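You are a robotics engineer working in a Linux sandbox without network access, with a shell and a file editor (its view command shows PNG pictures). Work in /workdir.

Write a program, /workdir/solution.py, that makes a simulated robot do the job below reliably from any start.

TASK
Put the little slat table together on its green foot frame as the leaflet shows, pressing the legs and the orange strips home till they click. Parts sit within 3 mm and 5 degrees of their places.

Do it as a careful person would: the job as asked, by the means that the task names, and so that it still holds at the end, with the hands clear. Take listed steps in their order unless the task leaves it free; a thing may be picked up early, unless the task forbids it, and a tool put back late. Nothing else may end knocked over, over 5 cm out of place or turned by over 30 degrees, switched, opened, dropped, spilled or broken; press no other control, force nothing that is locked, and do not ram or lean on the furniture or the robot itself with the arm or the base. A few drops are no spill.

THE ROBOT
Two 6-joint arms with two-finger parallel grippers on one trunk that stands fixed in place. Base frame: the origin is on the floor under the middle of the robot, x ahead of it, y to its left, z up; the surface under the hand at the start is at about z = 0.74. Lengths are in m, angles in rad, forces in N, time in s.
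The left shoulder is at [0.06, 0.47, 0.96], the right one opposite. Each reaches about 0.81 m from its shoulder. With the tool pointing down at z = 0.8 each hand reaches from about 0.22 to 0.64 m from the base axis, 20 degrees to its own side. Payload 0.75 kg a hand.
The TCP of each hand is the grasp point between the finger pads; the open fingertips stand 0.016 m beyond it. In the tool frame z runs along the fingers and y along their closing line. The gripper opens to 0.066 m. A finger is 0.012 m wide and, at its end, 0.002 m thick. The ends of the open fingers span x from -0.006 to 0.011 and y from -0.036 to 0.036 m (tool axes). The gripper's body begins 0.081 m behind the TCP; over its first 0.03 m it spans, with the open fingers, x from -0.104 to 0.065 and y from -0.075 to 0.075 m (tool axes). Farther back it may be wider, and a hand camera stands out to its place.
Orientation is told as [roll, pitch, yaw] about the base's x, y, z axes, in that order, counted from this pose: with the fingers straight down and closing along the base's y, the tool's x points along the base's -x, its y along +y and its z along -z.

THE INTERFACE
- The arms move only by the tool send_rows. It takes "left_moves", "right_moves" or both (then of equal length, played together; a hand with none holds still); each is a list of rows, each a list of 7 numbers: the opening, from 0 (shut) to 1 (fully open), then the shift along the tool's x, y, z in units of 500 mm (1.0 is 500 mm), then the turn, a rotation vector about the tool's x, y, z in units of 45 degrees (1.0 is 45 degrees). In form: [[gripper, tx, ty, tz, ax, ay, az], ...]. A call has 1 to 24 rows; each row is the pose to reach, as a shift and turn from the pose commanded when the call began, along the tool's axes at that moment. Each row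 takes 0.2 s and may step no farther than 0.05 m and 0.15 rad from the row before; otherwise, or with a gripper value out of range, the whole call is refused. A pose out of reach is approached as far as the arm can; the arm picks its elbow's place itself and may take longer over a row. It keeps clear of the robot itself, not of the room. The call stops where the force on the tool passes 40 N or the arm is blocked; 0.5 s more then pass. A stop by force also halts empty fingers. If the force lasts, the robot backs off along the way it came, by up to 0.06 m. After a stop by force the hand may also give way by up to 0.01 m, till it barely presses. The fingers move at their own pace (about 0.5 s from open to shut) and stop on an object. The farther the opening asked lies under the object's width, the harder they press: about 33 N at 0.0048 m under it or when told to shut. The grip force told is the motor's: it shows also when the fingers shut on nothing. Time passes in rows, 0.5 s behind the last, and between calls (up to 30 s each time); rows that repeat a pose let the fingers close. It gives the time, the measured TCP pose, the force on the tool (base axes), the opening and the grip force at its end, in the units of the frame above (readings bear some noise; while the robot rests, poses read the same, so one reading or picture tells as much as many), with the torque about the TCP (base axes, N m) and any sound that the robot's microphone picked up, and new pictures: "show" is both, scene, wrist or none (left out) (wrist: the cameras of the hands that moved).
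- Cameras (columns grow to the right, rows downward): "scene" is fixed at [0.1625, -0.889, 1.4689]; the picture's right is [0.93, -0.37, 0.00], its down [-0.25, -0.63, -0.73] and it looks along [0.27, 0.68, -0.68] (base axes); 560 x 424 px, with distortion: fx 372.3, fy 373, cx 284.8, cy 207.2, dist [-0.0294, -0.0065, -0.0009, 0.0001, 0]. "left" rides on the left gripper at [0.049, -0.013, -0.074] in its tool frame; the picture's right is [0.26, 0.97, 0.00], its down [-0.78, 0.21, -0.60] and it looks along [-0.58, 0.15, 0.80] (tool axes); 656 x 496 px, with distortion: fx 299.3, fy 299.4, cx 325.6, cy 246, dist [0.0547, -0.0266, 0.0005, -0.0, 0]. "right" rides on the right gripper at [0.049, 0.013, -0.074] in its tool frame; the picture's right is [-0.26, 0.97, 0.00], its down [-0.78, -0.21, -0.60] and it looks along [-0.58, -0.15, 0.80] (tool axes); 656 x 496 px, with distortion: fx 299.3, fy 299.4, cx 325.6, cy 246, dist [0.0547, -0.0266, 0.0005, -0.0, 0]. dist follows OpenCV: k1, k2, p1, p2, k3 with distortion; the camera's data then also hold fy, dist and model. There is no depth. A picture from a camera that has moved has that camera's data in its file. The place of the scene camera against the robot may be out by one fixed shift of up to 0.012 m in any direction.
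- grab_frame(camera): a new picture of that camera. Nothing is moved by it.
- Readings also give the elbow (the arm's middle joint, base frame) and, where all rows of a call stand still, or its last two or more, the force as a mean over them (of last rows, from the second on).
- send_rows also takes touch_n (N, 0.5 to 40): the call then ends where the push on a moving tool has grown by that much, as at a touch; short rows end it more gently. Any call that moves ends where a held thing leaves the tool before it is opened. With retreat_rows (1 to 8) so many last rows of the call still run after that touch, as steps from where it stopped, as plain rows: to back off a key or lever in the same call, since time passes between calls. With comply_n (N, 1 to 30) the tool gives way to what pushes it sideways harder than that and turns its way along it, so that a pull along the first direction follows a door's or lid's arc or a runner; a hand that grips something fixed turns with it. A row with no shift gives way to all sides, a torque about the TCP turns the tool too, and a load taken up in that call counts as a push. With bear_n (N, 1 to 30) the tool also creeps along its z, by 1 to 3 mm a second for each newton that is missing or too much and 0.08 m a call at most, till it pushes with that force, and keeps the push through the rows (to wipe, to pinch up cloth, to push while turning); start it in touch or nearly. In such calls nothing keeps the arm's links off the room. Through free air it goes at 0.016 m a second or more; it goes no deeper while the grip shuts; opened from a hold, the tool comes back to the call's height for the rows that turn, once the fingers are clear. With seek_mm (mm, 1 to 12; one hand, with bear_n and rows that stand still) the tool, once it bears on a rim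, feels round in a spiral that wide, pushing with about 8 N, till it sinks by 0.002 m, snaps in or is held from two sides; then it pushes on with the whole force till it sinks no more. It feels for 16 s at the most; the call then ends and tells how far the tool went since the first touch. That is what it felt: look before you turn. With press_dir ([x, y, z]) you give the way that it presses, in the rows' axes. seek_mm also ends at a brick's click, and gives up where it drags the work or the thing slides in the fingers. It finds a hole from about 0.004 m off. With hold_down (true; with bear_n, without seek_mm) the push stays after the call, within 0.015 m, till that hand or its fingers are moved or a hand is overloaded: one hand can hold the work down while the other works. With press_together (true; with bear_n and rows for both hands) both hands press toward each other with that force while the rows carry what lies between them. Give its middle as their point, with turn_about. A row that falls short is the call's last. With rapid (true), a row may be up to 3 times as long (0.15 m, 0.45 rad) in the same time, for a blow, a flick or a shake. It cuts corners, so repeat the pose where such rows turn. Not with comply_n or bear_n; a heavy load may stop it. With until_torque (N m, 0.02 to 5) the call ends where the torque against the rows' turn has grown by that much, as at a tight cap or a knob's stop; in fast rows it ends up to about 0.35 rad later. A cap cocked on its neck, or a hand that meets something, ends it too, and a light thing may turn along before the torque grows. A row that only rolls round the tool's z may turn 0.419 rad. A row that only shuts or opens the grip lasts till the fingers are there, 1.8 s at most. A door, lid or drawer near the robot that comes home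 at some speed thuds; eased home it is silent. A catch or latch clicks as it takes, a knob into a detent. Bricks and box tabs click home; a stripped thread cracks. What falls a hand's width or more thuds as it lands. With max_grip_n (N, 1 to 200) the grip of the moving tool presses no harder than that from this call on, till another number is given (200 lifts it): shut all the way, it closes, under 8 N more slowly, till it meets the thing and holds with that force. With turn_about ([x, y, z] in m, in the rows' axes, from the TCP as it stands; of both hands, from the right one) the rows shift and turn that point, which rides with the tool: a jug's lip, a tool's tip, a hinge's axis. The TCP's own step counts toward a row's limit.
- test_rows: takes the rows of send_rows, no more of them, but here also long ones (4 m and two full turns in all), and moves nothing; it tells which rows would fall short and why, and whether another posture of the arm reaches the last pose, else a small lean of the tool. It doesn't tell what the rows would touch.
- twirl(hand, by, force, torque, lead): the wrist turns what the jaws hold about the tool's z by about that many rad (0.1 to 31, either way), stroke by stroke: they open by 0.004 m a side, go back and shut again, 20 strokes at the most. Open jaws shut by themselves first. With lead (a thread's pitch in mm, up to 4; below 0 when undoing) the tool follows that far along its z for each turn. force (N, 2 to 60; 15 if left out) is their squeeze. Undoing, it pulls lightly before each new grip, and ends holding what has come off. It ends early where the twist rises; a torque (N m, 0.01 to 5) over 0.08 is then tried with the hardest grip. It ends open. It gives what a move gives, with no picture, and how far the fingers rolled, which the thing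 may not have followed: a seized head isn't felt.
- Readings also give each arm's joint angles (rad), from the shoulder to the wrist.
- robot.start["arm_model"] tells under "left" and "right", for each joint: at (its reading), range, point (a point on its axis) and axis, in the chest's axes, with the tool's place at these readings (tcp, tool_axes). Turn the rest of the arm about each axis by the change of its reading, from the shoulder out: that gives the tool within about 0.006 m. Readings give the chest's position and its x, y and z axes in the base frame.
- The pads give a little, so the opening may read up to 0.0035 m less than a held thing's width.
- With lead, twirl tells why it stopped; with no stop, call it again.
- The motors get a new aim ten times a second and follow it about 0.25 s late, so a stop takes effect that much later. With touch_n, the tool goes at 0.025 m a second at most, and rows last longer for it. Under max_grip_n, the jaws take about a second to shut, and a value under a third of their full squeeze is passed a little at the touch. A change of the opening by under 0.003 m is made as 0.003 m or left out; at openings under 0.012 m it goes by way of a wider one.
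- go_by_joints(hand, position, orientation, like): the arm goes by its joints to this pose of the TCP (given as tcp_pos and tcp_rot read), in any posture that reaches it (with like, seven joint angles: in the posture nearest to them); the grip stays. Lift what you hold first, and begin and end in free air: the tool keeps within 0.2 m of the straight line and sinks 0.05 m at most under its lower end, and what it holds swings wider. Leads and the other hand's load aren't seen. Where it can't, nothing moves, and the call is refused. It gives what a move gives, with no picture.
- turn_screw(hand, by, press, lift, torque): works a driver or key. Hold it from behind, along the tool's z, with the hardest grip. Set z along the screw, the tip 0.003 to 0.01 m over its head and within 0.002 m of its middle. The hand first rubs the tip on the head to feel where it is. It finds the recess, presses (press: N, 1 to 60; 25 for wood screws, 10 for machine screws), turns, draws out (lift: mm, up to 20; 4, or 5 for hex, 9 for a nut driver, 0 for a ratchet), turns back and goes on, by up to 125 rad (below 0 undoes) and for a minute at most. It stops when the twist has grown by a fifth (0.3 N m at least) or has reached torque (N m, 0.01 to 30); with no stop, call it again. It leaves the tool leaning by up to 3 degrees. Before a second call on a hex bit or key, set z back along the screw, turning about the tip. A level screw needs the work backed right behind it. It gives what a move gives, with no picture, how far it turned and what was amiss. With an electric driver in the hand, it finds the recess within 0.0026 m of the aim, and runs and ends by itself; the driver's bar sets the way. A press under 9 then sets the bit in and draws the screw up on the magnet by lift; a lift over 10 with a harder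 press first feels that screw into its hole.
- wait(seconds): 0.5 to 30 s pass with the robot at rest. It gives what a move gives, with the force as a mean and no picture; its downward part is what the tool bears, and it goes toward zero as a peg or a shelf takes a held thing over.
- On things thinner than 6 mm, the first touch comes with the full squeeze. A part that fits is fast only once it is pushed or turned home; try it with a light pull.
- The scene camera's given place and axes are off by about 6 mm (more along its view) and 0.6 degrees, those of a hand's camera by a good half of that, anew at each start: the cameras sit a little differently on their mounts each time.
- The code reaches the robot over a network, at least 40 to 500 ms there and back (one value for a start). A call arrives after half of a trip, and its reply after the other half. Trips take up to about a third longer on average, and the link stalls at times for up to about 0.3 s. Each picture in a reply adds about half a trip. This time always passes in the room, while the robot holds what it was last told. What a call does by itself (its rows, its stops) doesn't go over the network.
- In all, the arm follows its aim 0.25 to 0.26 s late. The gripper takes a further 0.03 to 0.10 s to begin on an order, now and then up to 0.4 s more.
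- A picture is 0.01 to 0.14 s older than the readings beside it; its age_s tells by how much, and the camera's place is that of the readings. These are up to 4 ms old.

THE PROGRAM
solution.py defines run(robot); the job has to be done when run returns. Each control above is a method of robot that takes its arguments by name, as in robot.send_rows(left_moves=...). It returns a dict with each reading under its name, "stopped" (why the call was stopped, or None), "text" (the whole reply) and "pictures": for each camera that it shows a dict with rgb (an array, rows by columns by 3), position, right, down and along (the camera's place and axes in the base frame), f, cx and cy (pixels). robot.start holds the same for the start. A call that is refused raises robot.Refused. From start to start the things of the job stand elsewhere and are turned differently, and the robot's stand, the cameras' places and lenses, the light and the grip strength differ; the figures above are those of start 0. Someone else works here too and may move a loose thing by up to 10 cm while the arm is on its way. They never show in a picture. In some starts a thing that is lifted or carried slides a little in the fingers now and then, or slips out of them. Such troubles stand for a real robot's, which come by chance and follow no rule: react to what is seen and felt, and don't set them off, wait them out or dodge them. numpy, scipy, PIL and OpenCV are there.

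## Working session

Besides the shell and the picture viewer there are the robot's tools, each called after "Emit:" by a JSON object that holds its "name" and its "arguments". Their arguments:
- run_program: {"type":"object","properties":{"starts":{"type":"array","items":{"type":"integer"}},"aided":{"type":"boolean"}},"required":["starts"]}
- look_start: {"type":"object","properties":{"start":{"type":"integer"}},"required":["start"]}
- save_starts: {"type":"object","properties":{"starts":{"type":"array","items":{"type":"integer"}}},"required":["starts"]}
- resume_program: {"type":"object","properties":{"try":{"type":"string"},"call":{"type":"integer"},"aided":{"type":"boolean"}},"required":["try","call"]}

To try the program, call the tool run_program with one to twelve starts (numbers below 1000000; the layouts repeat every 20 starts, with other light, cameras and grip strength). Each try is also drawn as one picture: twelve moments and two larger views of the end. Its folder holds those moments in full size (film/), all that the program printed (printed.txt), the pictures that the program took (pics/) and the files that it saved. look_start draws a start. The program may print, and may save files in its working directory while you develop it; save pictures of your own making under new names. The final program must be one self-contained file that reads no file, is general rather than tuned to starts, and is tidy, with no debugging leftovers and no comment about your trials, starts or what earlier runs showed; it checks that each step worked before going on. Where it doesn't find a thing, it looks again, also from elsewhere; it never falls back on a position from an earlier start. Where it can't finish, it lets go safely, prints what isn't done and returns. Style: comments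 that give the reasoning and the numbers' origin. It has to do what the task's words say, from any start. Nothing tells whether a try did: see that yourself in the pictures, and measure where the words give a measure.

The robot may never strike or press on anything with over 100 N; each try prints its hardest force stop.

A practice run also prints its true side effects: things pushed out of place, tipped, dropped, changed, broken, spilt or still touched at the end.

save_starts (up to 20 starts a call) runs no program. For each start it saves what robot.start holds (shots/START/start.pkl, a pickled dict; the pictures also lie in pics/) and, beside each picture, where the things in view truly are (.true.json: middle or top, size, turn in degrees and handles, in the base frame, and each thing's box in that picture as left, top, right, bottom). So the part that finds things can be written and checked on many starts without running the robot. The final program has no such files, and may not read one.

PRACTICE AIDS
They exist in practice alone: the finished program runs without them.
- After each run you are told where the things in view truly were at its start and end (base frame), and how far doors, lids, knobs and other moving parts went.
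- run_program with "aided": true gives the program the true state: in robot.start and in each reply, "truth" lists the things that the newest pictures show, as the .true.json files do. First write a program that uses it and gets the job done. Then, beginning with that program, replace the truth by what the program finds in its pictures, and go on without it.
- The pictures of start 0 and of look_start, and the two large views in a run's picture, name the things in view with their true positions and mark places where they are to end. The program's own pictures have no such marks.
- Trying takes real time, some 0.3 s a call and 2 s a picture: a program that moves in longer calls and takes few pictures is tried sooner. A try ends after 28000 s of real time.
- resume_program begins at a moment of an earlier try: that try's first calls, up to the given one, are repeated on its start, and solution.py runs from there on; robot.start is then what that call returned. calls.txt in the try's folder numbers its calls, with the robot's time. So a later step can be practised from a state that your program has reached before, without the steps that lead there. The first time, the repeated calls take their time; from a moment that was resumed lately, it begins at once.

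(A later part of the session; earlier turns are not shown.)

```bash
cd /workdir/dev; cat p/d_parts.py p/e_arm.py
```

```text
# ---------------------------------------------------------------- the kit
# Sizes as measured in close-up pictures. Each part's frame lies in the middle of its underside,
# with x along its length; the foot frame's x runs along its crossbar.

TABLE = 0.74
BAR_X, SOCKET_Y = 0.095, 0.068
PEGS = (np.arange(6) - 2.5) * 0.034
SOCKET_TOP = 0.034
LEG_BODY, SPIGOT = 0.090, 0.012
LEG_SEAT = 0.012
RAIL_SEAT = LEG_SEAT + LEG_BODY
RAIL_BODY, PEG = 0.0146, 0.0134
SLAT_BODY = 0.008
REST_TOP = TABLE + 0.012

FRAME = [Box(at(), (2 * BAR_X, 0.022, 0.012), "green", 2 * MM)]
for _x in (-BAR_X, BAR_X):
    FRAME.append(Box(at(_x), (0.026, 0.200, 0.012), "green", 2 * MM))
    for _y in (-SOCKET_Y, SOCKET_Y):
        FRAME.append(Post(at(_x, _y, 0.012), 0.012, SOCKET_TOP - 0.012, "black"))
        FRAME.append(Ring(at(_x, _y, SOCKET_TOP), 0.0087, "hole"))
LEG = [Post(at(), 0.008, LEG_BODY, "metal"), Ring(at(z=LEG_BODY), 0.008, "bright"),
       Post(at(z=LEG_BODY), 0.005, SPIGOT, "black", (1.6 * MM, 3.3 * MM))]
RAIL = [Box(at(), (0.204, 0.022, RAIL_BODY), "green")]
RAIL += [Ring(at(x, 0, RAIL_BODY), 0.0058, "hole") for x in (-SOCKET_Y, SOCKET_Y)]
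RAIL += [Post(at(x, 0, RAIL_BODY), 0.003, PEG, "", (1.2 * MM, 4 * MM)) for x in PEGS]
RAIL += [Ring(at(x, 0, RAIL_BODY + PEG), 0.0018, "bright") for x in PEGS]
STRIP = [Box(at(), (0.204, 0.018, 0.012), "orange")]
HOLDER = [Box(at(), (0.200, 0.055, 0.026), "pale")]
HOLDER_HOLES = (-0.075, -0.025, 0.025, 0.075)


def slat(cue):
    return [Box(at(), (0.240, 0.030, SLAT_BODY), cue)] + [Ring(at(x, 0, SLAT_BODY), 0.0038, "hole") for x in (-BAR_X, BAR_X)]


# ---------------------------------------------------------------- the arms
# Link lengths and joint ranges are those of the robot's arm model; the ranges keep a little spare.

UPPER_ARM = np.array([0.05955, 0, 0.3])
FOREARM, HAND = 0.3, 0.1997
JOINT_LOW = np.array([-2.6, -1.5, 0.36, -2.6, 0.25, -2.98])
JOINT_HIGH = np.array([2.6, 1.17, 2.75, 2.6, 2.12, 2.98])
OPENING = 0.066
CRUISE = 0.94  # with the TCP this high, a carried part clears all that stands on the table by 2 cm
FINGERS_DOWN = np.diag([-1.0, 1.0, -1.0])

# Measured by moving each joint to and fro in small steps, and by pressing on the table:
PLAY = np.array([5.5, 13.5, 8, 3.5, 2.5, 6.5]) * 1e-3  # half the band in which friction holds a joint, rad
SAG = np.array([0, 18, 7, 0, 1.5, 0]) * 1e-3           # middle of that band (reading less command), rad
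SCATTER = np.array([1.3, 2.5, 4.0]) * 1e-3             # how unevenly the three big joints step, rad
STIFFNESS = np.array([150, 270, 200, 40, 60, 8.0])     # N m per rad

# How well a pose is to be met (m and rad, along the goal's axes).
ROUGHLY = np.array([3 * MM, 2 * MM, 3 * MM, 0.02, 0.02, 0.015])
CLOSELY = np.array([2 * MM, 1 * MM, 0.7 * MM, 0.008, 0.006, 0.008])

# The finger's outline as the hand's camera sees it: x, y (outward from its pad) and z in the tool
# frame, mm. Each edge is start, end and the direction out of the finger.
FINGER_EDGES = np.array([[[7.0, 0, 16.2], [0.0, 0, 16.2], [0, 0, 1]],
                         [[-2.1, 0.2, 14.4], [-16.4, 4.1, -25.4], [-1, 0, 0]],
                         [[8.7, 3.4, 14.0], [15.3, 17.0, -18.2], [1, 1, 0.5]]]) * MM
FINGER_BODIES = [np.array(corners) * MM for corners in (
    [[8.3, 0, 16.2], [8.3, 2.5, 16.2], [-1.5, 0, 16.2], [-1.5, 2.5, 16.2],
     [21, 7, -45], [21, 29, -45], [-27, 7, -55], [-27, 30, -55]],
    [[x, y, z] for x, z in ((17, -27), (26, -38), (29, -46), (29, -56), (10, -56)) for y in (5.5, 27)],
    [[x, y, z] for x in (-30, 25) for y in (6, 30) for z in (-50, -80)])]
PAD = np.array([3.4, 0, 16.2]) * MM  # middle of the fingertips' end, tool frame


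def forward(shoulder, q):
    upper = about_z(q[0]) @ about_y(q[1])
    fore = upper @ about_y(q[2])
    tool = fore @ about_z(q[3]) @ about_y(q[4]) @ about_z(q[5])
    return pose(tool, shoulder + upper @ UPPER_ARM + FOREARM * fore[:, 2] + HAND * tool[:, 2])


def backward(shoulder, tools):
    """Joint angles (elbow up) for one tool pose or an array of them. Beyond reach, the elbow's
    angle runs on below its range."""
    wrist = tools[..., :3, 3] - HAND * tools[..., :3, 2] - shoulder
    x, y, z = np.moveaxis(wrist, -1, 0)
    upper, crank = np.linalg.norm(UPPER_ARM), np.arctan2(UPPER_ARM[0], UPPER_ARM[2])
    cosine = (x * x + y * y + z * z - upper ** 2 - FOREARM ** 2) / (2 * upper * FOREARM)
    bend = np.arccos(np.clip(cosine, -1, 1))
    turn = np.arctan2(y, x)
    lean = np.arctan2(np.hypot(x, y), z) - np.arctan2(FOREARM * np.sin(bend), upper + FOREARM * np.cos(bend)) - crank
    slope = lean + bend + crank
    fore = Rotation.from_euler("ZY", np.stack([turn, slope], -1).reshape(-1, 2)).as_matrix()
    hand = np.swapaxes(fore.reshape(tools.shape[:-2] + (3, 3)), -1, -2) @ tools[..., :3, :3]
    return np.stack([turn, lean, bend + crank - np.maximum(cosine - 1, 0), np.arctan2(hand[..., 1, 2], hand[..., 0, 2]),
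                     np.arccos(np.clip(hand[..., 2, 2], -1, 1)), np.arctan2(hand[..., 2, 1], -hand[..., 2, 0])], -1)


def jacobian(function, q):
    here = function(q)
    return np.stack([gap(here, function(q + 1e-6 * unit)) / 1e-6 for unit in np.eye(len(q))], 1)


def tool_at(position, yaw=0.0, tilt=0.0):
    """Fingers down and closing across the heading `yaw`, then swung forward by `tilt`."""
    return pose(about_z(yaw) @ about_y(-tilt) @ FINGERS_DOWN, position)


def between(a, b, share):
    step = gap(a, b) * share
    return pose(twist(step)[:3, :3] @ a[:3, :3], a[:3, 3] + step[:3])


class Arm:
    """One arm with its camera. Poses given to it and by it are true ones, unless they are called aims."""

    def __init__(self, robot, side):
        self.robot, self.side = robot, side
        self.sign = 1 if side == "left" else -1
        self.shoulder = np.array([0.06, 0.47 * self.sign, 0.96])
        # What the readings get wrong: six joint zeros, a twist of the tool, the shoulder's place.
        self.errors = np.zeros(15)
        # The hand's camera in the tool frame, from the robot's data sheet till the fingers tell better.
        s = self.sign
        axes = np.array([[0.2562 * s, 0.9666, 0], [-0.7758, 0.2056 * s, -0.5966], [-0.5767, 0.1528 * s, 0.8025]])
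        self.eye = pose(Rotation.from_matrix(axes.T).as_matrix(), (0.0487, -0.0128 * s, -0.0738))
        self.sag, self.band = SAG.copy(), PLAY.copy()
        self.opening, self.snapped = OPENING, False
        self.read(robot.start)
        self.aim, self.aim_known = forward(self.shoulder, self.q - self.sag), False

    # -- what the arm knows of itself

    def read(self, reply):
        """The joint angles and the TCP are read with separate noise, so both are merged."""
        def reading(name):
            return np.array(reply[f"{self.side}_{name}"])

        self.reply = reply
        self.snapped |= any(word in str(reply.get("heard")) for word in ("snap", "click"))
        q = reading("joint angles")[[0, 1, 3, 4, 5, 6]] * [-self.sign, 1, 1, -self.sign, 1, -self.sign]
        tcp = pose(Rotation.from_euler("xyz", reading("tcp_rot")).as_matrix() @ FINGERS_DOWN, reading("tcp_pos"))
        weights = np.array([3.5] * 3 + [1] * 3)  # noise: 0.16 mm and 0.55 mrad, against 0.55 mrad a joint
        slopes = jacobian(lambda a: forward(self.shoulder, a), q) * weights[:, None]
        miss = gap(forward(self.shoulder, q), tcp) * weights
        self.q = q + np.linalg.solve(slopes.T @ slopes + np.eye(6), slopes.T @ miss)
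        self.width = float(reading("gripper_width"))
        self.force = np.array(reply.get(f"{self.side}_mean force", reading("ft_force")))

    def tool(self, q=None, errors=None):
        q, errors = self.q if q is None else q, self.errors if errors is None else errors
        return forward(self.shoulder + errors[12:], q + errors[:6]) @ twist(errors[6:12])

    def joints_for(self, tools):
        return backward(self.shoulder + self.errors[12:], tools @ inverse(twist(self.errors[6:12]))) - self.errors[:6]

    def spare(self, tools):
        """How far, in rad, the tightest joint is from the end of its range."""
        q = self.joints_for(tools)
        return np.minimum(q - JOINT_LOW, JOINT_HIGH - q).min(-1)

    # -- seeing

    def picture(self):
        reply = self.robot.grab_frame(camera=self.side)
        self.read({**self.reply, "heard": None, **reply})
        picture = Picture(reply["pictures"][self.side])
        picture.arm, picture.q, picture.width = self, self.q, self.width
        return self.mask(picture)

    def mask(self, picture):
        picture.covered[:] = 0
        for body, side in itertools.product(FINGER_BODIES, (-1, 1)):
            picture.cover(carry(inverse(self.eye), (body + [0, picture.width / 2, 0]) * [1, side, 1]))
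        return picture

    def camera(self, picture):
        return self.tool(picture.q) @ self.eye

    def viewpoint(self, point, yaw, tilt, distance, ahead=20 * DEG):
        """The tool pose that shows the point `ahead` of the fingers' direction. Up to about
        24 degrees the picture is free of the fingers."""
        seen = self.eye[:3, 3] * [1, 0, 1] + distance * np.array([-np.sin(ahead), 0, np.cos(ahead)])
        return tool_at(point, yaw, tilt) @ at(*-seen)

    def bearing(self, point):
        return np.arctan2(point[1] - self.shoulder[1], point[0] - self.shoulder[0])

    def find_eye(self, pictures):
        """The camera sits some millimetres off its stated place; the fingers' outline shows where."""
        columns = [[], [], []]
        for (start, end, out), side in itertools.product(FINGER_EDGES, (-1, 1)):
            points = np.linspace(start, end, 10 if start[2] == end[2] else 30) + [0, pictures[0].width / 2, 0]
            for column, item in zip(columns, (points, (end - start) * 20, out / MM)):
                column.append(np.broadcast_to(item, points.shape) * [1, side, 1])
        edges = [np.vstack(column) for column in columns]
        edges += [np.full(len(edges[0]), "finger"), np.ones(len(edges[0]))]
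        fits = []
        for picture in pictures:
            picture.covered[:] = 0
            fits.append(fit_edges(picture, lambda eye: edges, inverse(self.eye), [4 * MM] * 3 + [0.006] * 3, 40))
        good = sorted((fit for fit in fits if fit.share() > 0.6), key=Fit.share)[-3:]
        if not good:
            raise Trouble(f"the {self.side} camera does not show its fingers clearly")
        self.eye = self.eye @ twist(np.median([untwist(inverse(fit.pose @ self.eye)) for fit in good], axis=0))
        for picture in pictures:
            self.mask(picture)

    # -- moving

    def play(self, aims):
        """Sends aims as rows. Returns why the robot stopped, if it did."""
        for first in range(0, len(aims), 24):
            batch = aims[first:first + 24]
            scale = np.array([0.5] * 3 + [np.pi / 4] * 3)
            rows = [[self.opening / OPENING, *map(float, untwist(inverse(self.aim) @ aim) / scale)] for aim in batch]
            self.read(self.robot.send_rows(**{f"{self.side}_moves": rows}, show="none"))
            self.aim = batch[-1]
            if self.reply["stopped"] or "out of reach" in self.reply["text"]:
                # The robot has put its aim about where the tool is, without telling exactly where.
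                self.aim, self.aim_known = forward(self.shoulder, self.q), False
                return self.reply["stopped"] or "out of reach"
        return None

    def learn_aim(self):
        """Makes the robot's aim known again by giving it outright. Only for free air."""
        turn = Rotation.from_matrix(self.aim[:3, :3] @ FINGERS_DOWN).as_euler("xyz")
        self.read(self.robot.go_by_joints(hand=self.side, position=self.aim[:3, 3].tolist(), orientation=turn.tolist(),
                                          like=list(self.reply[f"{self.side}_joint angles"])))
        self.aim_known = not self.reply["stopped"]

    def command(self, goals, pace):
        """Goes through joint commands in rows of at most `pace` m and 0.13 rad."""
        previous, aims = backward(self.shoulder, self.aim), []
        for goal in goals:
            fine = [forward(self.shoulder, q) for q in np.linspace(previous, goal, 9)]
            size = np.array([untwist(inverse(a) @ b) for a, b in zip(fine, fine[1:])]) * 8
            count = int(np.ceil(max(np.linalg.norm(size[:, :3], axis=1).max() / pace,
                                    np.linalg.norm(size[:, 3:], axis=1).max() / 0.13, 1)))
            aims += [forward(self.shoulder, q) for q in np.linspace(previous, goal, count + 1)[1:]]
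            previous = goal
        return self.play(aims)

    def drive(self, waypoints, pace=0.03, free=True):
        """Goes through joint angles, as they will read. Each command leads by the band of friction on
        the side toward which the joint moves. A move through free air teaches band and sag."""
        ways = np.tanh(np.diff([self.q, *waypoints], axis=0) / 0.0015)
        stop = self.command(waypoints - self.sag + self.band * ways, pace)
        log("  drive", self.side, len(waypoints), self.q, (self.q - backward(self.shoulder, self.aim)) * 1000, ways[-1], fine=2)
        if stop:
            raise Trouble(f"the {self.side} arm stopped: {stop}")
        if free:
            error = np.clip(self.q - waypoints[-1], -0.012, 0.012) * np.abs(ways[-1]) * [1, 1, 1, 0.5, 0.5, 0.7]
            self.sag += 0.35 * error
            self.band = np.clip(self.band - 0.2 * error * ways[-1], 0.4 * PLAY, 2 * PLAY)

    def press(self, point, forces):
        """Presses straight down at a point of the tool's frame, harder and harder till something
        snaps. Aiming deeper would not do: the soft joints would push as much sideways. So each
        joint's command leads by just the torque that the force takes of it."""
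        start = self.q
        leads = -jacobian(lambda q: self.tool(q) @ at(*point), start)[2] / STIFFNESS
        for force in forces:
            if self.snapped or self.force[2] > 34:  # at 40 N the robot would stop
                break
            stop = self.command([start - self.sag + force * leads + self.band * np.tanh(force * leads / 0.01)], 0.012)
            log("push", force, gap(self.tool(start), self.tool())[:3] * 1000, self.force)
            if stop:
                break
        self.drive([self.q], free=False)

    def line(self, start, goal, pace=0.03):
        size = gap(start, goal)
        count = int(np.ceil(max(np.linalg.norm(size[:3]) / (0.95 * pace), np.linalg.norm(size[3:]) / 0.12, 1)))
        tools = np.array([between(start, goal, k / count) for k in range(1, count + 1)])
        # High up and far out the arm cannot hold the tool upright: it is drawn in toward the shoulder.
        for tool in tools:
            inward = (self.shoulder - tool[:3, 3]) * [1, 1, 0]
            for _ in range(40):
                if self.joints_for(tool)[2] > JOINT_LOW[2] - 0.02:
                    break
                tool[:3, 3] += 2 * MM * inward / np.linalg.norm(inward)
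        return list(self.joints_for(tools))

    def glide(self, *goals, pace=0.03, free=True):
        """Straight lines through the goals."""
        stations = [self.tool(), *goals]
        self.drive([q for a, b in zip(stations, goals) for q in self.line(a, b, pace)], pace, free)

    def travel(self, goal, held=None):
        """Up to cruising height, across by the joints, and down to the goal. What is held stays level."""
        def raised(tool):
            return at(z=max(0, CRUISE - tool[2, 3])) @ tool

        if not self.aim_known:
            self.glide(raised(self.tool()))
            self.learn_aim()
        up = self.line(self.tool(), raised(self.tool()))
        down = self.line(goal, raised(goal))[::-1] + [self.joints_for(goal)]
        across = []
        for q in np.linspace(up[-1], down[0], 2 + int(np.abs(down[0] - up[-1]).max() / 0.3))[1:-1]:
            middle = self.tool(q)
            if held is not None and self.joints_for(levelled(middle @ held) @ inverse(held))[4] < JOINT_HIGH[4]:
                middle = levelled(middle @ held) @ inverse(held)
            across.append(self.line(middle, raised(middle))[-1])
        self.drive(up + across + down)

    def grip(self, opening):
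        self.opening = float(np.clip(opening, 0, OPENING))
        self.play([self.aim])

    def holds(self, width):
        """The pads give, so the opening reads about 1 mm under the width."""
        return abs(self.width - width + 1 * MM) < 3 * MM

    def miss(self, goal, held=np.eye(4)):
        """How far the goal lies from the frame `held` (given in the tool's), along the goal's axes."""
        return np.kron(np.eye(2), goal[:3, :3].T) @ gap(self.tool() @ held, goal)

    def nudge(self, goal, held, tolerance, free=True):
        """One small step toward the goal. The big joints step unevenly, so each is left held by its
        friction unless moving it promises to do better than the wrist alone can."""
        slopes = np.kron(np.eye(2), goal[:3, :3].T) @ jacobian(lambda q: self.tool(q) @ held, self.q) / tolerance[:, None]
        miss = self.miss(goal, held) / tolerance
        choices = []
        for big in itertools.product((False, True), repeat=3):
            moving = np.array(big + (True,) * 3)
            step = np.zeros(6)
            step[moving] = np.linalg.lstsq(slopes[:, moving], miss, rcond=None)[0]
            spread = ((slopes[:, :3] * SCATTER * big) ** 2).sum()
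            choices.append((((miss - slopes @ step) ** 2).sum() + spread, moving, step))
        _, moving, step = min(choices, key=lambda choice: choice[0])
        wanted = self.q + step / max(1, np.abs(step).max() / 0.08)
        self.drive([wanted], 0.01, free)
        log("  nudge", moving[:3] * 1, "step", step * 1000, "err", (self.q - wanted) * 1000, "miss", self.miss(goal, held) * 1000, fine=1)

    def settle(self, goal, tolerance, held=np.eye(4), tries=8):
        """Nudges till the miss is within the tolerance (m and rad, along the goal's axes)."""
        if self.spare(goal @ inverse(held)) < -0.02:
            raise Trouble(f"the {self.side} arm does not reach that far")
        for _ in range(tries):
            if (np.abs(self.miss(goal, held)) < tolerance).all():
                return True
            self.nudge(goal, held, tolerance)
        return bool((np.abs(self.miss(goal, held)) < tolerance).all())


def calibrate(arms, sightings):
    """Adjusts the arms' errors and the things' places to sightings (arm, picture, fit, thing).
    The things lie level at known heights. Returns how far off each sighting is, in standard deviations."""
    pictures = list(dict.fromkeys(picture for _, picture, _, _ in sightings))
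    things = list(dict.fromkeys(thing for *_, thing in sightings))
    # Unknowns and their spreads. Joint zeros are off by a few degrees, the tool and the shoulder by
    # millimetres, each picture has a small error of its own, and a thing may be anywhere.
    spreads = ([(arm, [0.015] * 3 + [0.04] * 3 + [1.5 * MM] * 3 + [0.004] * 3 + [8 * MM, 3 * MM, 2 * MM]) for arm in arms]
               + [(picture, [0.3 * MM] * 3 + [0.002] * 3) for picture in pictures] + [(thing, [1.0] * 3) for thing in things])
    ends = np.cumsum([len(spread) for _, spread in spreads])
    columns = {key: slice(end - len(spread), end) for (key, spread), end in zip(spreads, ends)}
    prior = np.concatenate([spread for _, spread in spreads]) ** -2
    floor = np.diag([0.3 * MM, 0.3 * MM, 1 * MM, 0.02, 0.006, 0.002]) ** 2  # what the models' errors leave of a fit

    slopes, roots = np.zeros((len(sightings), 6, ends[-1])), []
    for slope, (arm, picture, fit, thing) in zip(slopes, sightings):
        inward = np.kron(np.eye(2), thing.place[:3, :3].T)
        slope[:, columns[arm]] = inward @ jacobian(lambda errors: arm.tool(picture.q, errors) @ arm.eye @ fit.pose, arm.errors)
        slope[:, columns[picture]] = slope[:, columns[arm]][:, 6:12]
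        slope[:, columns[thing]] = -np.eye(6)[:, [0, 1, 5]]
        roots.append(np.linalg.cholesky(np.linalg.inv(np.linalg.inv(fit.information + np.eye(6)) + floor)).T)
    slopes, trust = roots @ slopes, np.ones(len(sightings))
    for _ in range(6):
        misses = np.array([root @ untwist(inverse(thing.place) @ arm.camera(picture) @ fit.pose)
                           for root, (arm, picture, fit, thing) in zip(roots, sightings)])
        weighted, pull = (slopes * trust[:, None, None]).reshape(-1, ends[-1]), np.zeros(ends[-1])
        pull[:15 * len(arms)] = np.concatenate([arm.errors for arm in arms])
        step = -np.linalg.solve(weighted.T @ slopes.reshape(-1, ends[-1]) + np.diag(prior), weighted.T @ misses.ravel() + prior * pull)
        for arm in arms:
            arm.errors = arm.errors + step[columns[arm]]
        for thing in things:
            x, y, yaw = step[columns[thing]]
            thing.place = thing.place @ at(x, y, 0, yaw)
        off = np.linalg.norm(misses + slopes @ step, axis=1)
        trust = 1 / (1 + (off / 3) ** 2)
    return off
```

```bash
cd /workdir/dev; cat p/f_plan.py
```

```text
# ---------------------------------------------------------------- holds and places

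def lattice(*ranges):
    return np.array(list(itertools.product(*(np.linspace(a, b, 2 + int((b - a) / 20)) for a, b in ranges)))) * MM


# The hand behind its fingers, in the tool frame (mm): slider, the housing opposite the camera, camera, wrist.
HAND_POINTS = np.vstack([lattice((-25, 25), (-75, 75), (-100, -81)), lattice((-104, -20), (-30, 30), (-113, -95)),
                         lattice((25, 70), (-30, 30), (-98, -60)), lattice((-35, 35), (-35, 35), (-240, -130))[::2]])
FINGER_POINTS = np.vstack([np.linspace(FINGER_BODIES[0][:4], FINGER_BODIES[0][4:], 9).reshape(-1, 3), FINGER_BODIES[1]])
# The slab that carries the arms overhangs the table's near edge.
PLATFORM_EDGE = 0.175
PLATFORM = [Box(at(PLATFORM_EDGE - 0.2), (0.4, 1.22, 0.84))]
# The room that the finished table takes up.
FINISHED = [Box(at(), (0.240, 0.204, RAIL_SEAT + RAIL_BODY + SLAT_BODY + 0.012))]


def holds(places, tilts, depth):
    """Tool poses in a part's frame, each with a cost. `places` are the fingertips' (x, z, cost); with
    `depth`, z is that of the fingertips' lowest corner. The camera sees best with little tilt."""
    return [(tool_at((x, 0, z + depth * abs(np.sin(tilt * DEG))), 0, tilt * DEG) @ at(*-PAD), cost + (tilt / 30) ** 2)
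            for x, z, cost in places for tilt in tilts]


@dataclass(frozen=True, eq=False)
class Kind:
    name: str
    model: list
    cue: object
    level: float   # of its underside, where it is laid out
    width: float   # between the fingers
    holds: list
    entry: float = 0.0  # how far above its seat it can first touch
    depth: float = 0.0  # how much lower it is let go
    span: float = 0.0   # from its middle to its outer holes
    turns: tuple = (0, np.pi)  # about z, that leave it looking the same

    @property
    def holes(self):
        return np.array([[-self.span, 0, 0], [self.span, 0, 0]])


# Long parts are held toward the camera's end, so that this end is in the picture (it shows 54 mm
# behind the TCP). The fingertips stay 1.5 to 3 mm above the underside. A leg is held at half height.
TILTS, TIP = range(-10, 36, 5), 4.9 * MM
DETOUR = 9  # the cost of laying a part elsewhere first; a hold in the middle serves only for that
SLAT_HOLDS = holds([(-0.068, 1.5 * MM, 0), (-0.056, 1.5 * MM, 0.5)], TILTS, TIP)
FOOT = Kind("foot frame", FRAME, green, TABLE, 0.022, holds([(0, 2.5 * MM, 0), (-0.02, 2.5 * MM, 0.7), (-0.04, 2.5 * MM, 2)], TILTS, TIP))
LEGS = Kind("leg", LEG, None, TABLE + 0.006, 0.016, holds([(0, 0.048, 0), (0, 0.058, 0.4)], range(0, 41, 5), 0), SOCKET_TOP - LEG_SEAT, 8 * MM, 0, tuple(np.arange(0, 360, 15) * DEG))
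RAILS = Kind("rail", RAIL, green, TABLE, 0.022, holds([(-0.050, 3 * MM, 0), (-0.034, 3 * MM, 0.5), (0, 3 * MM, DETOUR)], TILTS, TIP), SPIGOT, 8 * MM, SOCKET_Y)
STRIPS = Kind("strip", STRIP, warm, TABLE, 0.018, holds([(-0.060, 3 * MM, 0), (-0.050, 3 * MM, 0.5), (0, 3 * MM, DETOUR)], TILTS, TIP), PEG - SLAT_BODY, 4 * MM, PEGS[-1])
PALE_SLATS = Kind("pale slat", slat("pale"), warm, REST_TOP, 0.030, SLAT_HOLDS, PEG, 7 * MM, BAR_X)
DARK_SLATS = Kind("dark slat", slat("brown"), brown, REST_TOP, 0.030, SLAT_HOLDS, PEG, 7 * MM, BAR_X)
LEG_HOLDER = Kind("leg holder", HOLDER, warm, TABLE, 0.055, [])

# The leaflet's steps in their order: what goes where, in the foot frame's frame.
STEPS = [(LEGS, [at(x, y, LEG_SEAT) for x in (-BAR_X, BAR_X) for y in (-SOCKET_Y, SOCKET_Y)]),
         (RAILS, [at(x, 0, RAIL_SEAT, np.pi / 2) for x in (-BAR_X, BAR_X)]),
         (DARK_SLATS, [at(0, y, RAIL_SEAT + RAIL_BODY) for y in PEGS[[0, -1]]]),
         (PALE_SLATS, [at(0, y, RAIL_SEAT + RAIL_BODY) for y in PEGS[1:-1]]),
         (STRIPS, [at(x, 0, RAIL_SEAT + RAIL_BODY + SLAT_BODY, np.pi / 2) for x in (-BAR_X, BAR_X)])]
MARGIN = 7 * MM  # between an open finger and the part


@dataclass(eq=False)
class Thing:
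    kind: Kind
    place: np.ndarray = None  # where it lies, or where it was taken from
    held: np.ndarray = None   # its pose in the tool's frame while it is in a hand

    def shapes(self):
        return moved(self.kind.model, self.place)


def others(things, but):
    return [shape for thing in things if thing not in but for shape in thing.shapes()]


def tools_for(kind, places):
    """Tool poses that hold the part at the places, by [place, hold, turn]."""
    return (np.reshape(places, (-1, 1, 1, 4, 4)) @ np.array([at(yaw=turn) for turn in kind.turns])
            @ np.array([hold for hold, _ in kind.holds])[:, None])


def reach_costs(arm, tools):
    """Nothing with the joints well within their ranges, also 4 cm higher up; infinite beyond them."""
    spare = np.minimum(arm.spare(tools), arm.spare(at(z=0.04) @ tools) + 0.04)
    twisted = (arm.joints_for(tools)[..., 5] / 2.5) ** 2
    return np.where(spare > 0.05, 3 * np.exp(-np.maximum(spare, 0) / 0.12), np.inf) + twisted


def with_room(costs, kind, tools, obstacles):
    """Adds nothing where the open hand is well clear of the obstacles, and infinity where it is not clear."""
    costs, possible = costs.copy(), np.isfinite(costs)
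    if possible.any():
        finger, tools = FINGER_POINTS + [0, kind.width / 2 + MARGIN, 0], tools[possible]
        for points, least in ((np.vstack([finger, finger * [1, -1, 1]]), 2 * MM), (HAND_POINTS, 10 * MM)):
            room = clearance(points @ np.swapaxes(tools[:, :3, :3], 1, 2) + tools[:, None, :3, 3], obstacles) - least
            costs[possible] += np.where(room > 0, 2 * np.exp(-np.maximum(room, 0) / least), np.inf)
    return costs


def hold_costs(arm, kind, place, obstacles):
    """The cost of each hold and turn on a part at this place."""
    tools = tools_for(kind, place)[0]
    return with_room(reach_costs(arm, tools), kind, tools, [*PLATFORM, *obstacles])


def carry_costs(kind, pick_costs, place_costs):
    """The cost of each hold, with the part turned the best way at either end."""
    return pick_costs.min(-1) + place_costs.min(-1) + [cost for _, cost in kind.holds]


def rim(model, spacing=0.012):
    """Points round the model's boxes."""
    points = []
    for box in model:
        if isinstance(box, Box):
            corners = np.array([[-1, -1, 0], [1, -1, 0], [1, 1, 0], [-1, 1, 0], [-1, -1, 0]]) * box.size / 2
            for a, b in zip(corners, corners[1:]):
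                points.append(carry(box.place, np.linspace(a, b, 2 + int(np.linalg.norm(b - a) / spacing))))
    return np.vstack(points)


def spread_out(points, places):
    return points @ np.swapaxes(places[:, :3, :3], 1, 2) + places[:, None, :3, 3]


class Ground:
    """The part of the table that is known to be there and free of strange things: what the kit's
    parts enclose as they are laid out, and 15 mm more."""

    def __init__(self, things):
        self.sides = ConvexHull(rim(others(things, []))[:, :2]).equations

    def bears(self, points):
        return (points[..., :2] @ self.sides[:, :2].T + self.sides[:, 2] < 15 * MM).all((-1, -2))


def choose_site(arms, frame, things, ground):
    """Where to build the table. Both arms must reach every seat, and each part has to be taken from
    beside the growing table. Returns the foot frame's place, and the rails and strips in its way."""
    right, left = arms
    bars = [thing for thing in things if thing.kind in (RAILS, STRIPS)]
    sites = np.array([at(x, y, TABLE, yaw * DEG) for x in np.arange(0.32, 0.50, 0.012)
                      for y in np.arange(-0.17, 0.09, 0.012) for yaw in range(90, 181, 10)])
    sites = np.concatenate([[frame.place], sites[ground.bears(spread_out(rim(FRAME, 1), sites))]])
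    edge = spread_out(rim(FINISHED), sites)
    sites = sites[clearance(edge, footprint([*PLATFORM, *others(things, bars)])) > 12 * MM]
    loads = []  # for each rail, slat and strip: the costs of taking it, and by site those of seating it
    for kind, seats in STEPS[1:]:
        arm = right if kind in (RAILS, STRIPS) else left
        placing = np.max([reach_costs(arm, tools_for(kind, sites @ seat)).min(-1, keepdims=True) for seat in seats], axis=0)
        around = [thing for thing in things if thing.kind is not LEGS]
        loads += [(thing, hold_costs(arm, kind, thing.place, others(around, [thing])), placing) for thing in things if thing.kind is kind]
    from_holder = np.max([reach_costs(right, tools_for(LEGS, thing.place)[0]).min(-1, keepdims=True) for thing in things if thing.kind is LEGS], axis=0)
    best = (np.inf, None, None)
    bounds = sum(placing.min((1, 2)) for *_, placing in loads)
    for k in np.argsort(bounds):
        total, in_way, table = bounds[k], [], moved(FINISHED, sites[k])
        for thing, picking, placing in loads:
            if total >= best[0]:
                break
            costs, room = picking + placing[k], clearance(rim(thing.shapes()), footprint(table))
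            if room < 0.12:
                costs = with_room(costs, thing.kind, tools_for(thing.kind, thing.place)[0], table)
            cost = carry_costs(thing.kind, costs, np.zeros(1)).min() - placing[k].min()
            if cost > DETOUR - 1 or room < 8 * MM:
                in_way.append(thing)
                cost = DETOUR if thing in bars else 3 * DETOUR
            total += cost
        if total < best[0]:
            sockets = reach_costs(right, tools_for(LEGS, sites[k] @ np.array(STEPS[0][1])))
            total += carry_costs(LEGS, from_holder, sockets).min(-1).sum()
        if total < best[0] and not np.allclose(sites[k], frame.place):
            around = others(things, in_way)
            total += min(carry_costs(FOOT, hold_costs(arm, FOOT, frame.place, around), hold_costs(arm, FOOT, sites[k], around)).min()
                         for arm in arms)
        best = min(best, (total, sites[k], in_way), key=lambda choice: choice[0])
    if best[1] is not None:
        log("site", len(sites), round(best[0], 1))
        return best[1:]
    raise Trouble("there is no room to build the table")




def choose_spot(arms, thing, seats, now, later, ground):
    """Where to lay a part so that it can be taken from there to the seats. `now` and `later` are what
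    stands about when it is laid down and when it is taken up again."""
    kind = thing.kind
    spots = np.array([at(x, y, TABLE, yaw * DEG) for x in np.arange(0.2, 0.62, 0.015)
                      for y in np.arange(-0.55, 0.55, 0.015) for yaw in range(0, 180, 15)])
    spots = spots[ground.bears(spread_out(rim(kind.model, 1), spots))]
    spots = spots[clearance(spread_out(rim(kind.model), spots), footprint([*PLATFORM, *now, *later])) > 12 * MM]
    if not len(spots):
        raise Trouble(f"there is no room to lay the {kind.name} aside")
    tools = tools_for(kind, spots)
    reaching = [reach_costs(arm, tools) for arm in arms]
    picking = [hold_costs(arm, kind, thing.place, now) for arm in arms]
    placing = [reach_costs(arm, tools_for(kind, seats)).min(-1, keepdims=True).max(0) for arm in arms]

    def trip(one_end, other_end):
        return np.min([carry_costs(kind, a, b).min(-1) for a, b in zip(one_end, other_end)], axis=0)

    bounds, best = trip(picking, reaching) + trip(reaching, placing), (np.inf, None)
    for k in np.argsort(bounds)[:600]:
        if bounds[k] >= best[0]:
            break
        laying, taking = ([with_room(costs[k], kind, tools[k], [*PLATFORM, *around]) for costs in reaching] for around in (now, later))
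        best = min(best, (trip(picking, laying) + trip(taking, placing), spots[k]), key=lambda choice: choice[0])
    if best[1] is None:
        raise Trouble(f"the {kind.name} cannot be brought within reach")
    log("spot", len(spots), round(best[0], 1), best[1][:2, 3] * 1000)
    return best[1]
```

```bash
cd /workdir/dev; sed -n 1,240p p/g_job.py
```

```text
# ---------------------------------------------------------------- the job

WORK_X, WORK_Y = (0.13, 0.78), (-0.72, 0.68)  # what the arms can reach of the table
KIT = ((RAILS, 2), (STRIPS, 2), (LEG_HOLDER, 1), (PALE_SLATS, 4), (DARK_SLATS, 2))
# How far off a thing may be before a fit (m and rad): at first sight, once it is known to lie
# level, when it was seen a moment ago, and between the fingers.
LOOSE = np.array([0.01] * 3 + [0.03] * 3)
LYING = np.array([4 * MM, 4 * MM, 1.2 * MM, 0.006, 0.006, 0.03])
JUST_SEEN = np.array([1.5 * MM, 1.5 * MM, 0.8 * MM, 0.004, 0.004, 0.007])
IN_HAND = np.array([2 * MM, 0.4 * MM, 1.2 * MM, 0.01, 0.03, 0.01])


class Job:
    def __init__(self, robot):
        self.right, self.left = Arm(robot, "right"), Arm(robot, "left")
        self.arms = (self.right, self.left)
        self.at_work = list(self.arms)  # the arms that are not parked
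        self.frame = Thing(FOOT)
        self.things = []  # what still lies about
        self.built = []   # (kind, seat) of what has been put on the frame
        self.sightings = []
        self.ground = None

    def of_kind(self, kind):
        return [thing for thing in self.things if thing.kind is kind]

    def assembly(self):
        """The foot frame and what stands on it, in its frame."""
        return FRAME + [shape for kind, seat in self.built for shape in moved(kind.model, seat)]

    def obstacles(self, but):
        """For the hand, the growing table is a solid block as soon as it has overhanging parts."""
        if but is self.frame:
            return others(self.things, [])
        table = FINISHED if any(kind is not LEGS for kind, _ in self.built) else self.assembly()
        return others(self.things, [but]) + moved(table, self.frame.place)

    def clear_for(self, working=None):
        """Only one arm works at a time; the other waits in front of its shoulder."""
        for arm in self.at_work:
            if arm is not working:
                arm.travel(tool_at((0.30, 0.45 * arm.sign, 1.02)))
        self.at_work = [working] if working else []

    # -- getting to know the arms and the table

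    def view(self, arm, point, turn=0, tilt=0):
        """A picture of the point from well above, if the arm can take one."""
        for lean, distance in itertools.product((0, 10, 20, -10, 30, -20, 40), (0.31, 0.36, 0.42)):
            goal = arm.viewpoint(point, arm.bearing(point) + turn * DEG, (tilt + lean) * DEG, distance, 16 * DEG)
            if arm.spare(goal) > 0.05 and goal[2, 3] > CRUISE - 0.02:
                self.clear_for(arm)
                arm.travel(goal)
                return [arm.picture()]
        return []

    def sight(self, picture, thing, guess, reach):
        """Fits the thing, free in all six directions. Returns the sighting if it is a clear one."""
        model = self.assembly() if thing is self.frame else thing.kind.model
        guess = inverse(picture.arm.camera(picture)) @ guess
        if picture.shows(carry(guess, rim(model))).mean() < 0.5:
            return []
        fit = fit_model(picture, model, guess, LOOSE * reach / 12, reach)
        return [(picture.arm, picture, fit, thing)] if fit.found.mean() > 0.45 and fit.found.sum() > 40 else []

    def sight_frame(self, picture):
        """Looks for the frame in the whole picture, and improves the calibration with it."""
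        top = TopView([picture], WORK_X, (-0.4, 0.4), TABLE + 0.012)
        guess = at(z=TABLE) @ top.find(FRAME, green, 4 * DEG)[1]
        if self.frame.place is not None and guess[:3, 0] @ self.frame.place[:3, 0] < 0:
            guess = guess @ at(yaw=np.pi)
        sighting = self.sight(picture, self.frame, guess, 20)
        if sighting:
            self.frame.place = guess if self.frame.place is None else self.frame.place
            self.sightings += sighting
            calibrate(self.arms, self.sightings)
        return bool(sighting)

    def survey(self, arm):
        """Pictures of the arm's side of the table from 0.4 m above, then of the frame with the wrist
        in three different postures, which show how the joints' readings are off."""
        self.clear_for(arm)
        pictures = []
        for x, y, yaw, tilt in ((0.28, 0.46, -15, -10), (0.50, 0.40, 0, 5), (0.40, 0.24, 0, 0), (0.28, 0.18, -15, -10)):
            arm.travel(tool_at((x, y * arm.sign, 1.05), yaw * DEG * arm.sign, tilt * DEG))
            pictures.append(arm.picture())
        arm.find_eye(pictures)
        any(map(self.sight_frame, pictures[::-1]))
        for x, y in itertools.product((0.45, 0.33, 0.57), (0.05, -0.08, 0.18)):
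            if self.frame.place is None:
                pictures += self.view(arm, (x, y, TABLE))
                self.sight_frame(pictures[-1])
        if self.frame.place is None:
            raise Trouble("the foot frame is nowhere to be seen")
        for turn, tilt in ((-50, 0), (0, 25), (50, 0)):
            for picture in self.view(arm, self.frame.place[:3, 3], turn, tilt):
                pictures.append(picture)
                self.sight_frame(picture)
        return pictures

    def search(self, top, pictures, thing):
        """Tries the likeliest places for the thing till its model fits a picture there."""
        kind = thing.kind
        for _ in range(3):
            score, place = top.find(kind.model, kind.cue)
            top.strike_out(place, kind.model)
            place = at(z=kind.level) @ place
            sightings = [found for picture in pictures for found in self.sight(picture, thing, place, 12)]
            log("search", kind.name, round(score, 2), place[:2, 3] * 1000, round(heading(place) / DEG), len(sightings))
            if sightings:
                thing.place = place
                return sightings
        return []

    def find_kit(self, pictures):
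        """Searches the pictures for the parts that are not yet found. Tells whether all are."""
        top = TopView(pictures, WORK_X, WORK_Y, TABLE + 0.016)
        log("top", top=top)
        for thing in (self.frame, *self.things):
            top.strike_out(thing.place, thing.kind.model)
        for kind, count in KIT:
            for _ in range(count - len(self.of_kind(kind))):
                thing = Thing(kind)
                self.sightings += self.search(top, pictures, thing)
                if thing.place is not None:
                    self.things.append(thing)
        off = calibrate(self.arms, self.sightings)
        log("off", np.percentile(off, [50, 90, 100]), [arm.errors * 1000 for arm in self.arms])
        return all(len(self.of_kind(kind)) == count for kind, count in KIT)

    def get_bearings(self):
        self.clear_for()
        pictures = self.survey(self.right) + self.survey(self.left)
        for xs, ys in (((0.30, 0.48), (0.15, 0.40)), ((0.22, 0.39, 0.58), (0.05, 0.30, 0.55)), ((), ())):
            if self.find_kit(pictures):
                break
            for arm, x, y in itertools.product(self.arms[::-1], xs, ys):
                pictures += self.view(arm, (x, y * arm.sign, TABLE))
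        else:
            raise Trouble("not all parts of the kit are to be seen")
        holder, = self.of_kind(LEG_HOLDER)
        self.things += [Thing(LEGS, holder.place @ at(x, 0, LEGS.level - TABLE)) for x in HOLDER_HOLES]
        self.ground = Ground([self.frame, *self.things])
        self.sightings = []

    def find_again(self, arm, thing):
        """Searches round the place where the thing was last known to be."""
        middle, pictures = at(*thing.place[:2, 3], TABLE, arm.bearing(thing.place[:3, 3])), []
        wanted = self.of_kind(LEG_HOLDER)[0] if thing.kind is LEGS else thing
        before = wanted.place
        for ahead, aside in ((0, 0), (-0.1, 0), (0.1, 0), (0, 0.15), (0, -0.15), (-0.2, 0), (0.2, 0)):
            point = carry(middle, (ahead, aside, 0))
            pictures += self.view(arm, point) or self.view(self.arms[arm is self.right], point)
            top = TopView(pictures, WORK_X, WORK_Y, wanted.kind.level + 0.012)
            log("top", top=top)
            for other in (self.frame, *self.things):
                if other is not wanted and other.kind is not LEGS:
                    top.strike_out(other.place, other.kind.model)
            sightings = self.search(top, pictures, wanted)
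            if sightings:
                _, picture, fit, _ = max(sightings, key=lambda sighting: sighting[2].found.sum())
                place = picture.arm.camera(picture) @ fit.pose
                log("again", wanted.kind.name, untwist(place) * 1000, pic=(picture, fit))
                if np.hypot(*place[2, :2]) < 0.05:  # it lies level, on its rest or on the table
                    level = min((TABLE, wanted.kind.level), key=lambda z: abs(z - place[2, 3]))
                    place = at(*place[:2, 3], level, heading(place))
                wanted.place = place @ at(yaw=np.pi * (place[:3, 0] @ before[:3, 0] < 0))
                for leg in self.of_kind(LEGS) if thing.kind is LEGS else ():
                    leg.place = wanted.place @ inverse(before) @ leg.place
                return
        raise Trouble(f"the {thing.kind.name} is nowhere to be seen")

    # -- taking a part and laying it down

    def look_at(self, arm, thing, reaches, sigma):
        """Brings the thing's place up to date; it has to be about where it was."""
        picture = arm.picture()
        camera = arm.camera(picture)
        near = [other for other in self.things if other is not thing and np.linalg.norm(gap(other.place, thing.place)[:2]) < 0.12]
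        fit = best_fit(picture, thing.kind.model, inverse(camera) @ thing.place, sigma, reaches, moved(others(near, []), inverse(thing.place)))
        log("look", thing.kind.name, len(fit.found), fit.shares() * 100, untwist(inverse(thing.place) @ camera @ fit.pose) * 1000, pic=(picture, fit))
        if fit.share() < 0.35 or fit.shares().min() < 0.15:
            raise Trouble(f"the {thing.kind.name} is not where it was")
        thing.place = camera @ fit.pose

    def take(self, arm, thing, hold, turn):
        """Picks the thing up."""
        def goal(above):
            return at(z=above) @ thing.place @ hold

        kind, thing.place = thing.kind, thing.place @ at(yaw=turn)
        body = kind.model[0]
        # With the fingertips this much higher, they pass over the thing.
        clear = (body.size[2] if isinstance(body, Box) else body.height) - carry(hold, PAD)[2] + 0.012
        self.clear_for(arm)
        arm.opening = kind.width + 2 * MARGIN
        arm.travel(goal(max(clear + 0.01, 0.05)))
        self.look_at(arm, thing, (8, 24), LYING)
        arm.glide(goal(clear))
        arm.settle(goal(clear), ROUGHLY)
        arm.glide(goal(3 * MM), pace=0.012)
        arm.settle(goal(0), CLOSELY)
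        self.look_at(arm, thing, (4, 12), JUST_SEEN * [1.5, 1.5, 1.5, 1.5, 1.5, 2])
        arm.settle(goal(0), CLOSELY * 1.5)
        arm.grip(0)
        log("gripped", round(arm.width * 1000, 1), arm.miss(goal(0)) * 1000)
        if not arm.holds(kind.width):
            raise Trouble(f"the fingers did not close on the {kind.name}")
        # The pads centre a part and turn it square to them; it keeps its place and pitch along them.
        held = inverse(arm.tool()) @ thing.place
        thing.held = pose(about_y(np.arctan2(held[0, 2], held[2, 2])), held[:3, 3] * [1, 0, 1])
        # Straight up, except that a part under the platform's edge is first drawn out.
        start = arm.tool()
        overlap = max(0, PLATFORM_EDGE + 0.015 - rim(thing.shapes())[:, 0].min()) if kind is not LEGS else 0
        arm.glide(at(z=0.03) @ start, pace=0.012)
        if overlap:
            arm.glide(at(overlap, 0, 0.04) @ start)

    def release(self, arm, thing, rise):
        """Opens a little, so as not to push the neighbours, and rises."""
        arm.grip(thing.kind.width + (2 * MARGIN if thing.kind in (FOOT, LEGS) else 4 * MM))
        thing.held = None
        arm.glide(at(z=rise) @ arm.tool())

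    def lay_down(self, arm, thing, place):
        def goal(above):
            return at(z=above) @ place @ inverse(thing.held)

        entry = HOLDER[0].size[2] if thing.kind is LEGS else 0
        arm.travel(goal(entry + 0.03), thing.held)
        self.look_in_hand(arm.picture(), thing, (4, 12, 32))
        arm.glide(goal(entry + 0.01))
        arm.settle(at(z=entry + 0.006) @ place, ROUGHLY, thing.held)
        arm.glide(goal(-1 * MM), pace=0.005, free=False)
        log("laid", arm.miss(place, thing.held) * 1000)
        lies = arm.tool() @ thing.held
        thing.place = at(*lies[:2, 3], place[2, 3], heading(lies))
        self.release(arm, thing, 0.03)

    def choose_hold(self, things, place, on_top=False):
```

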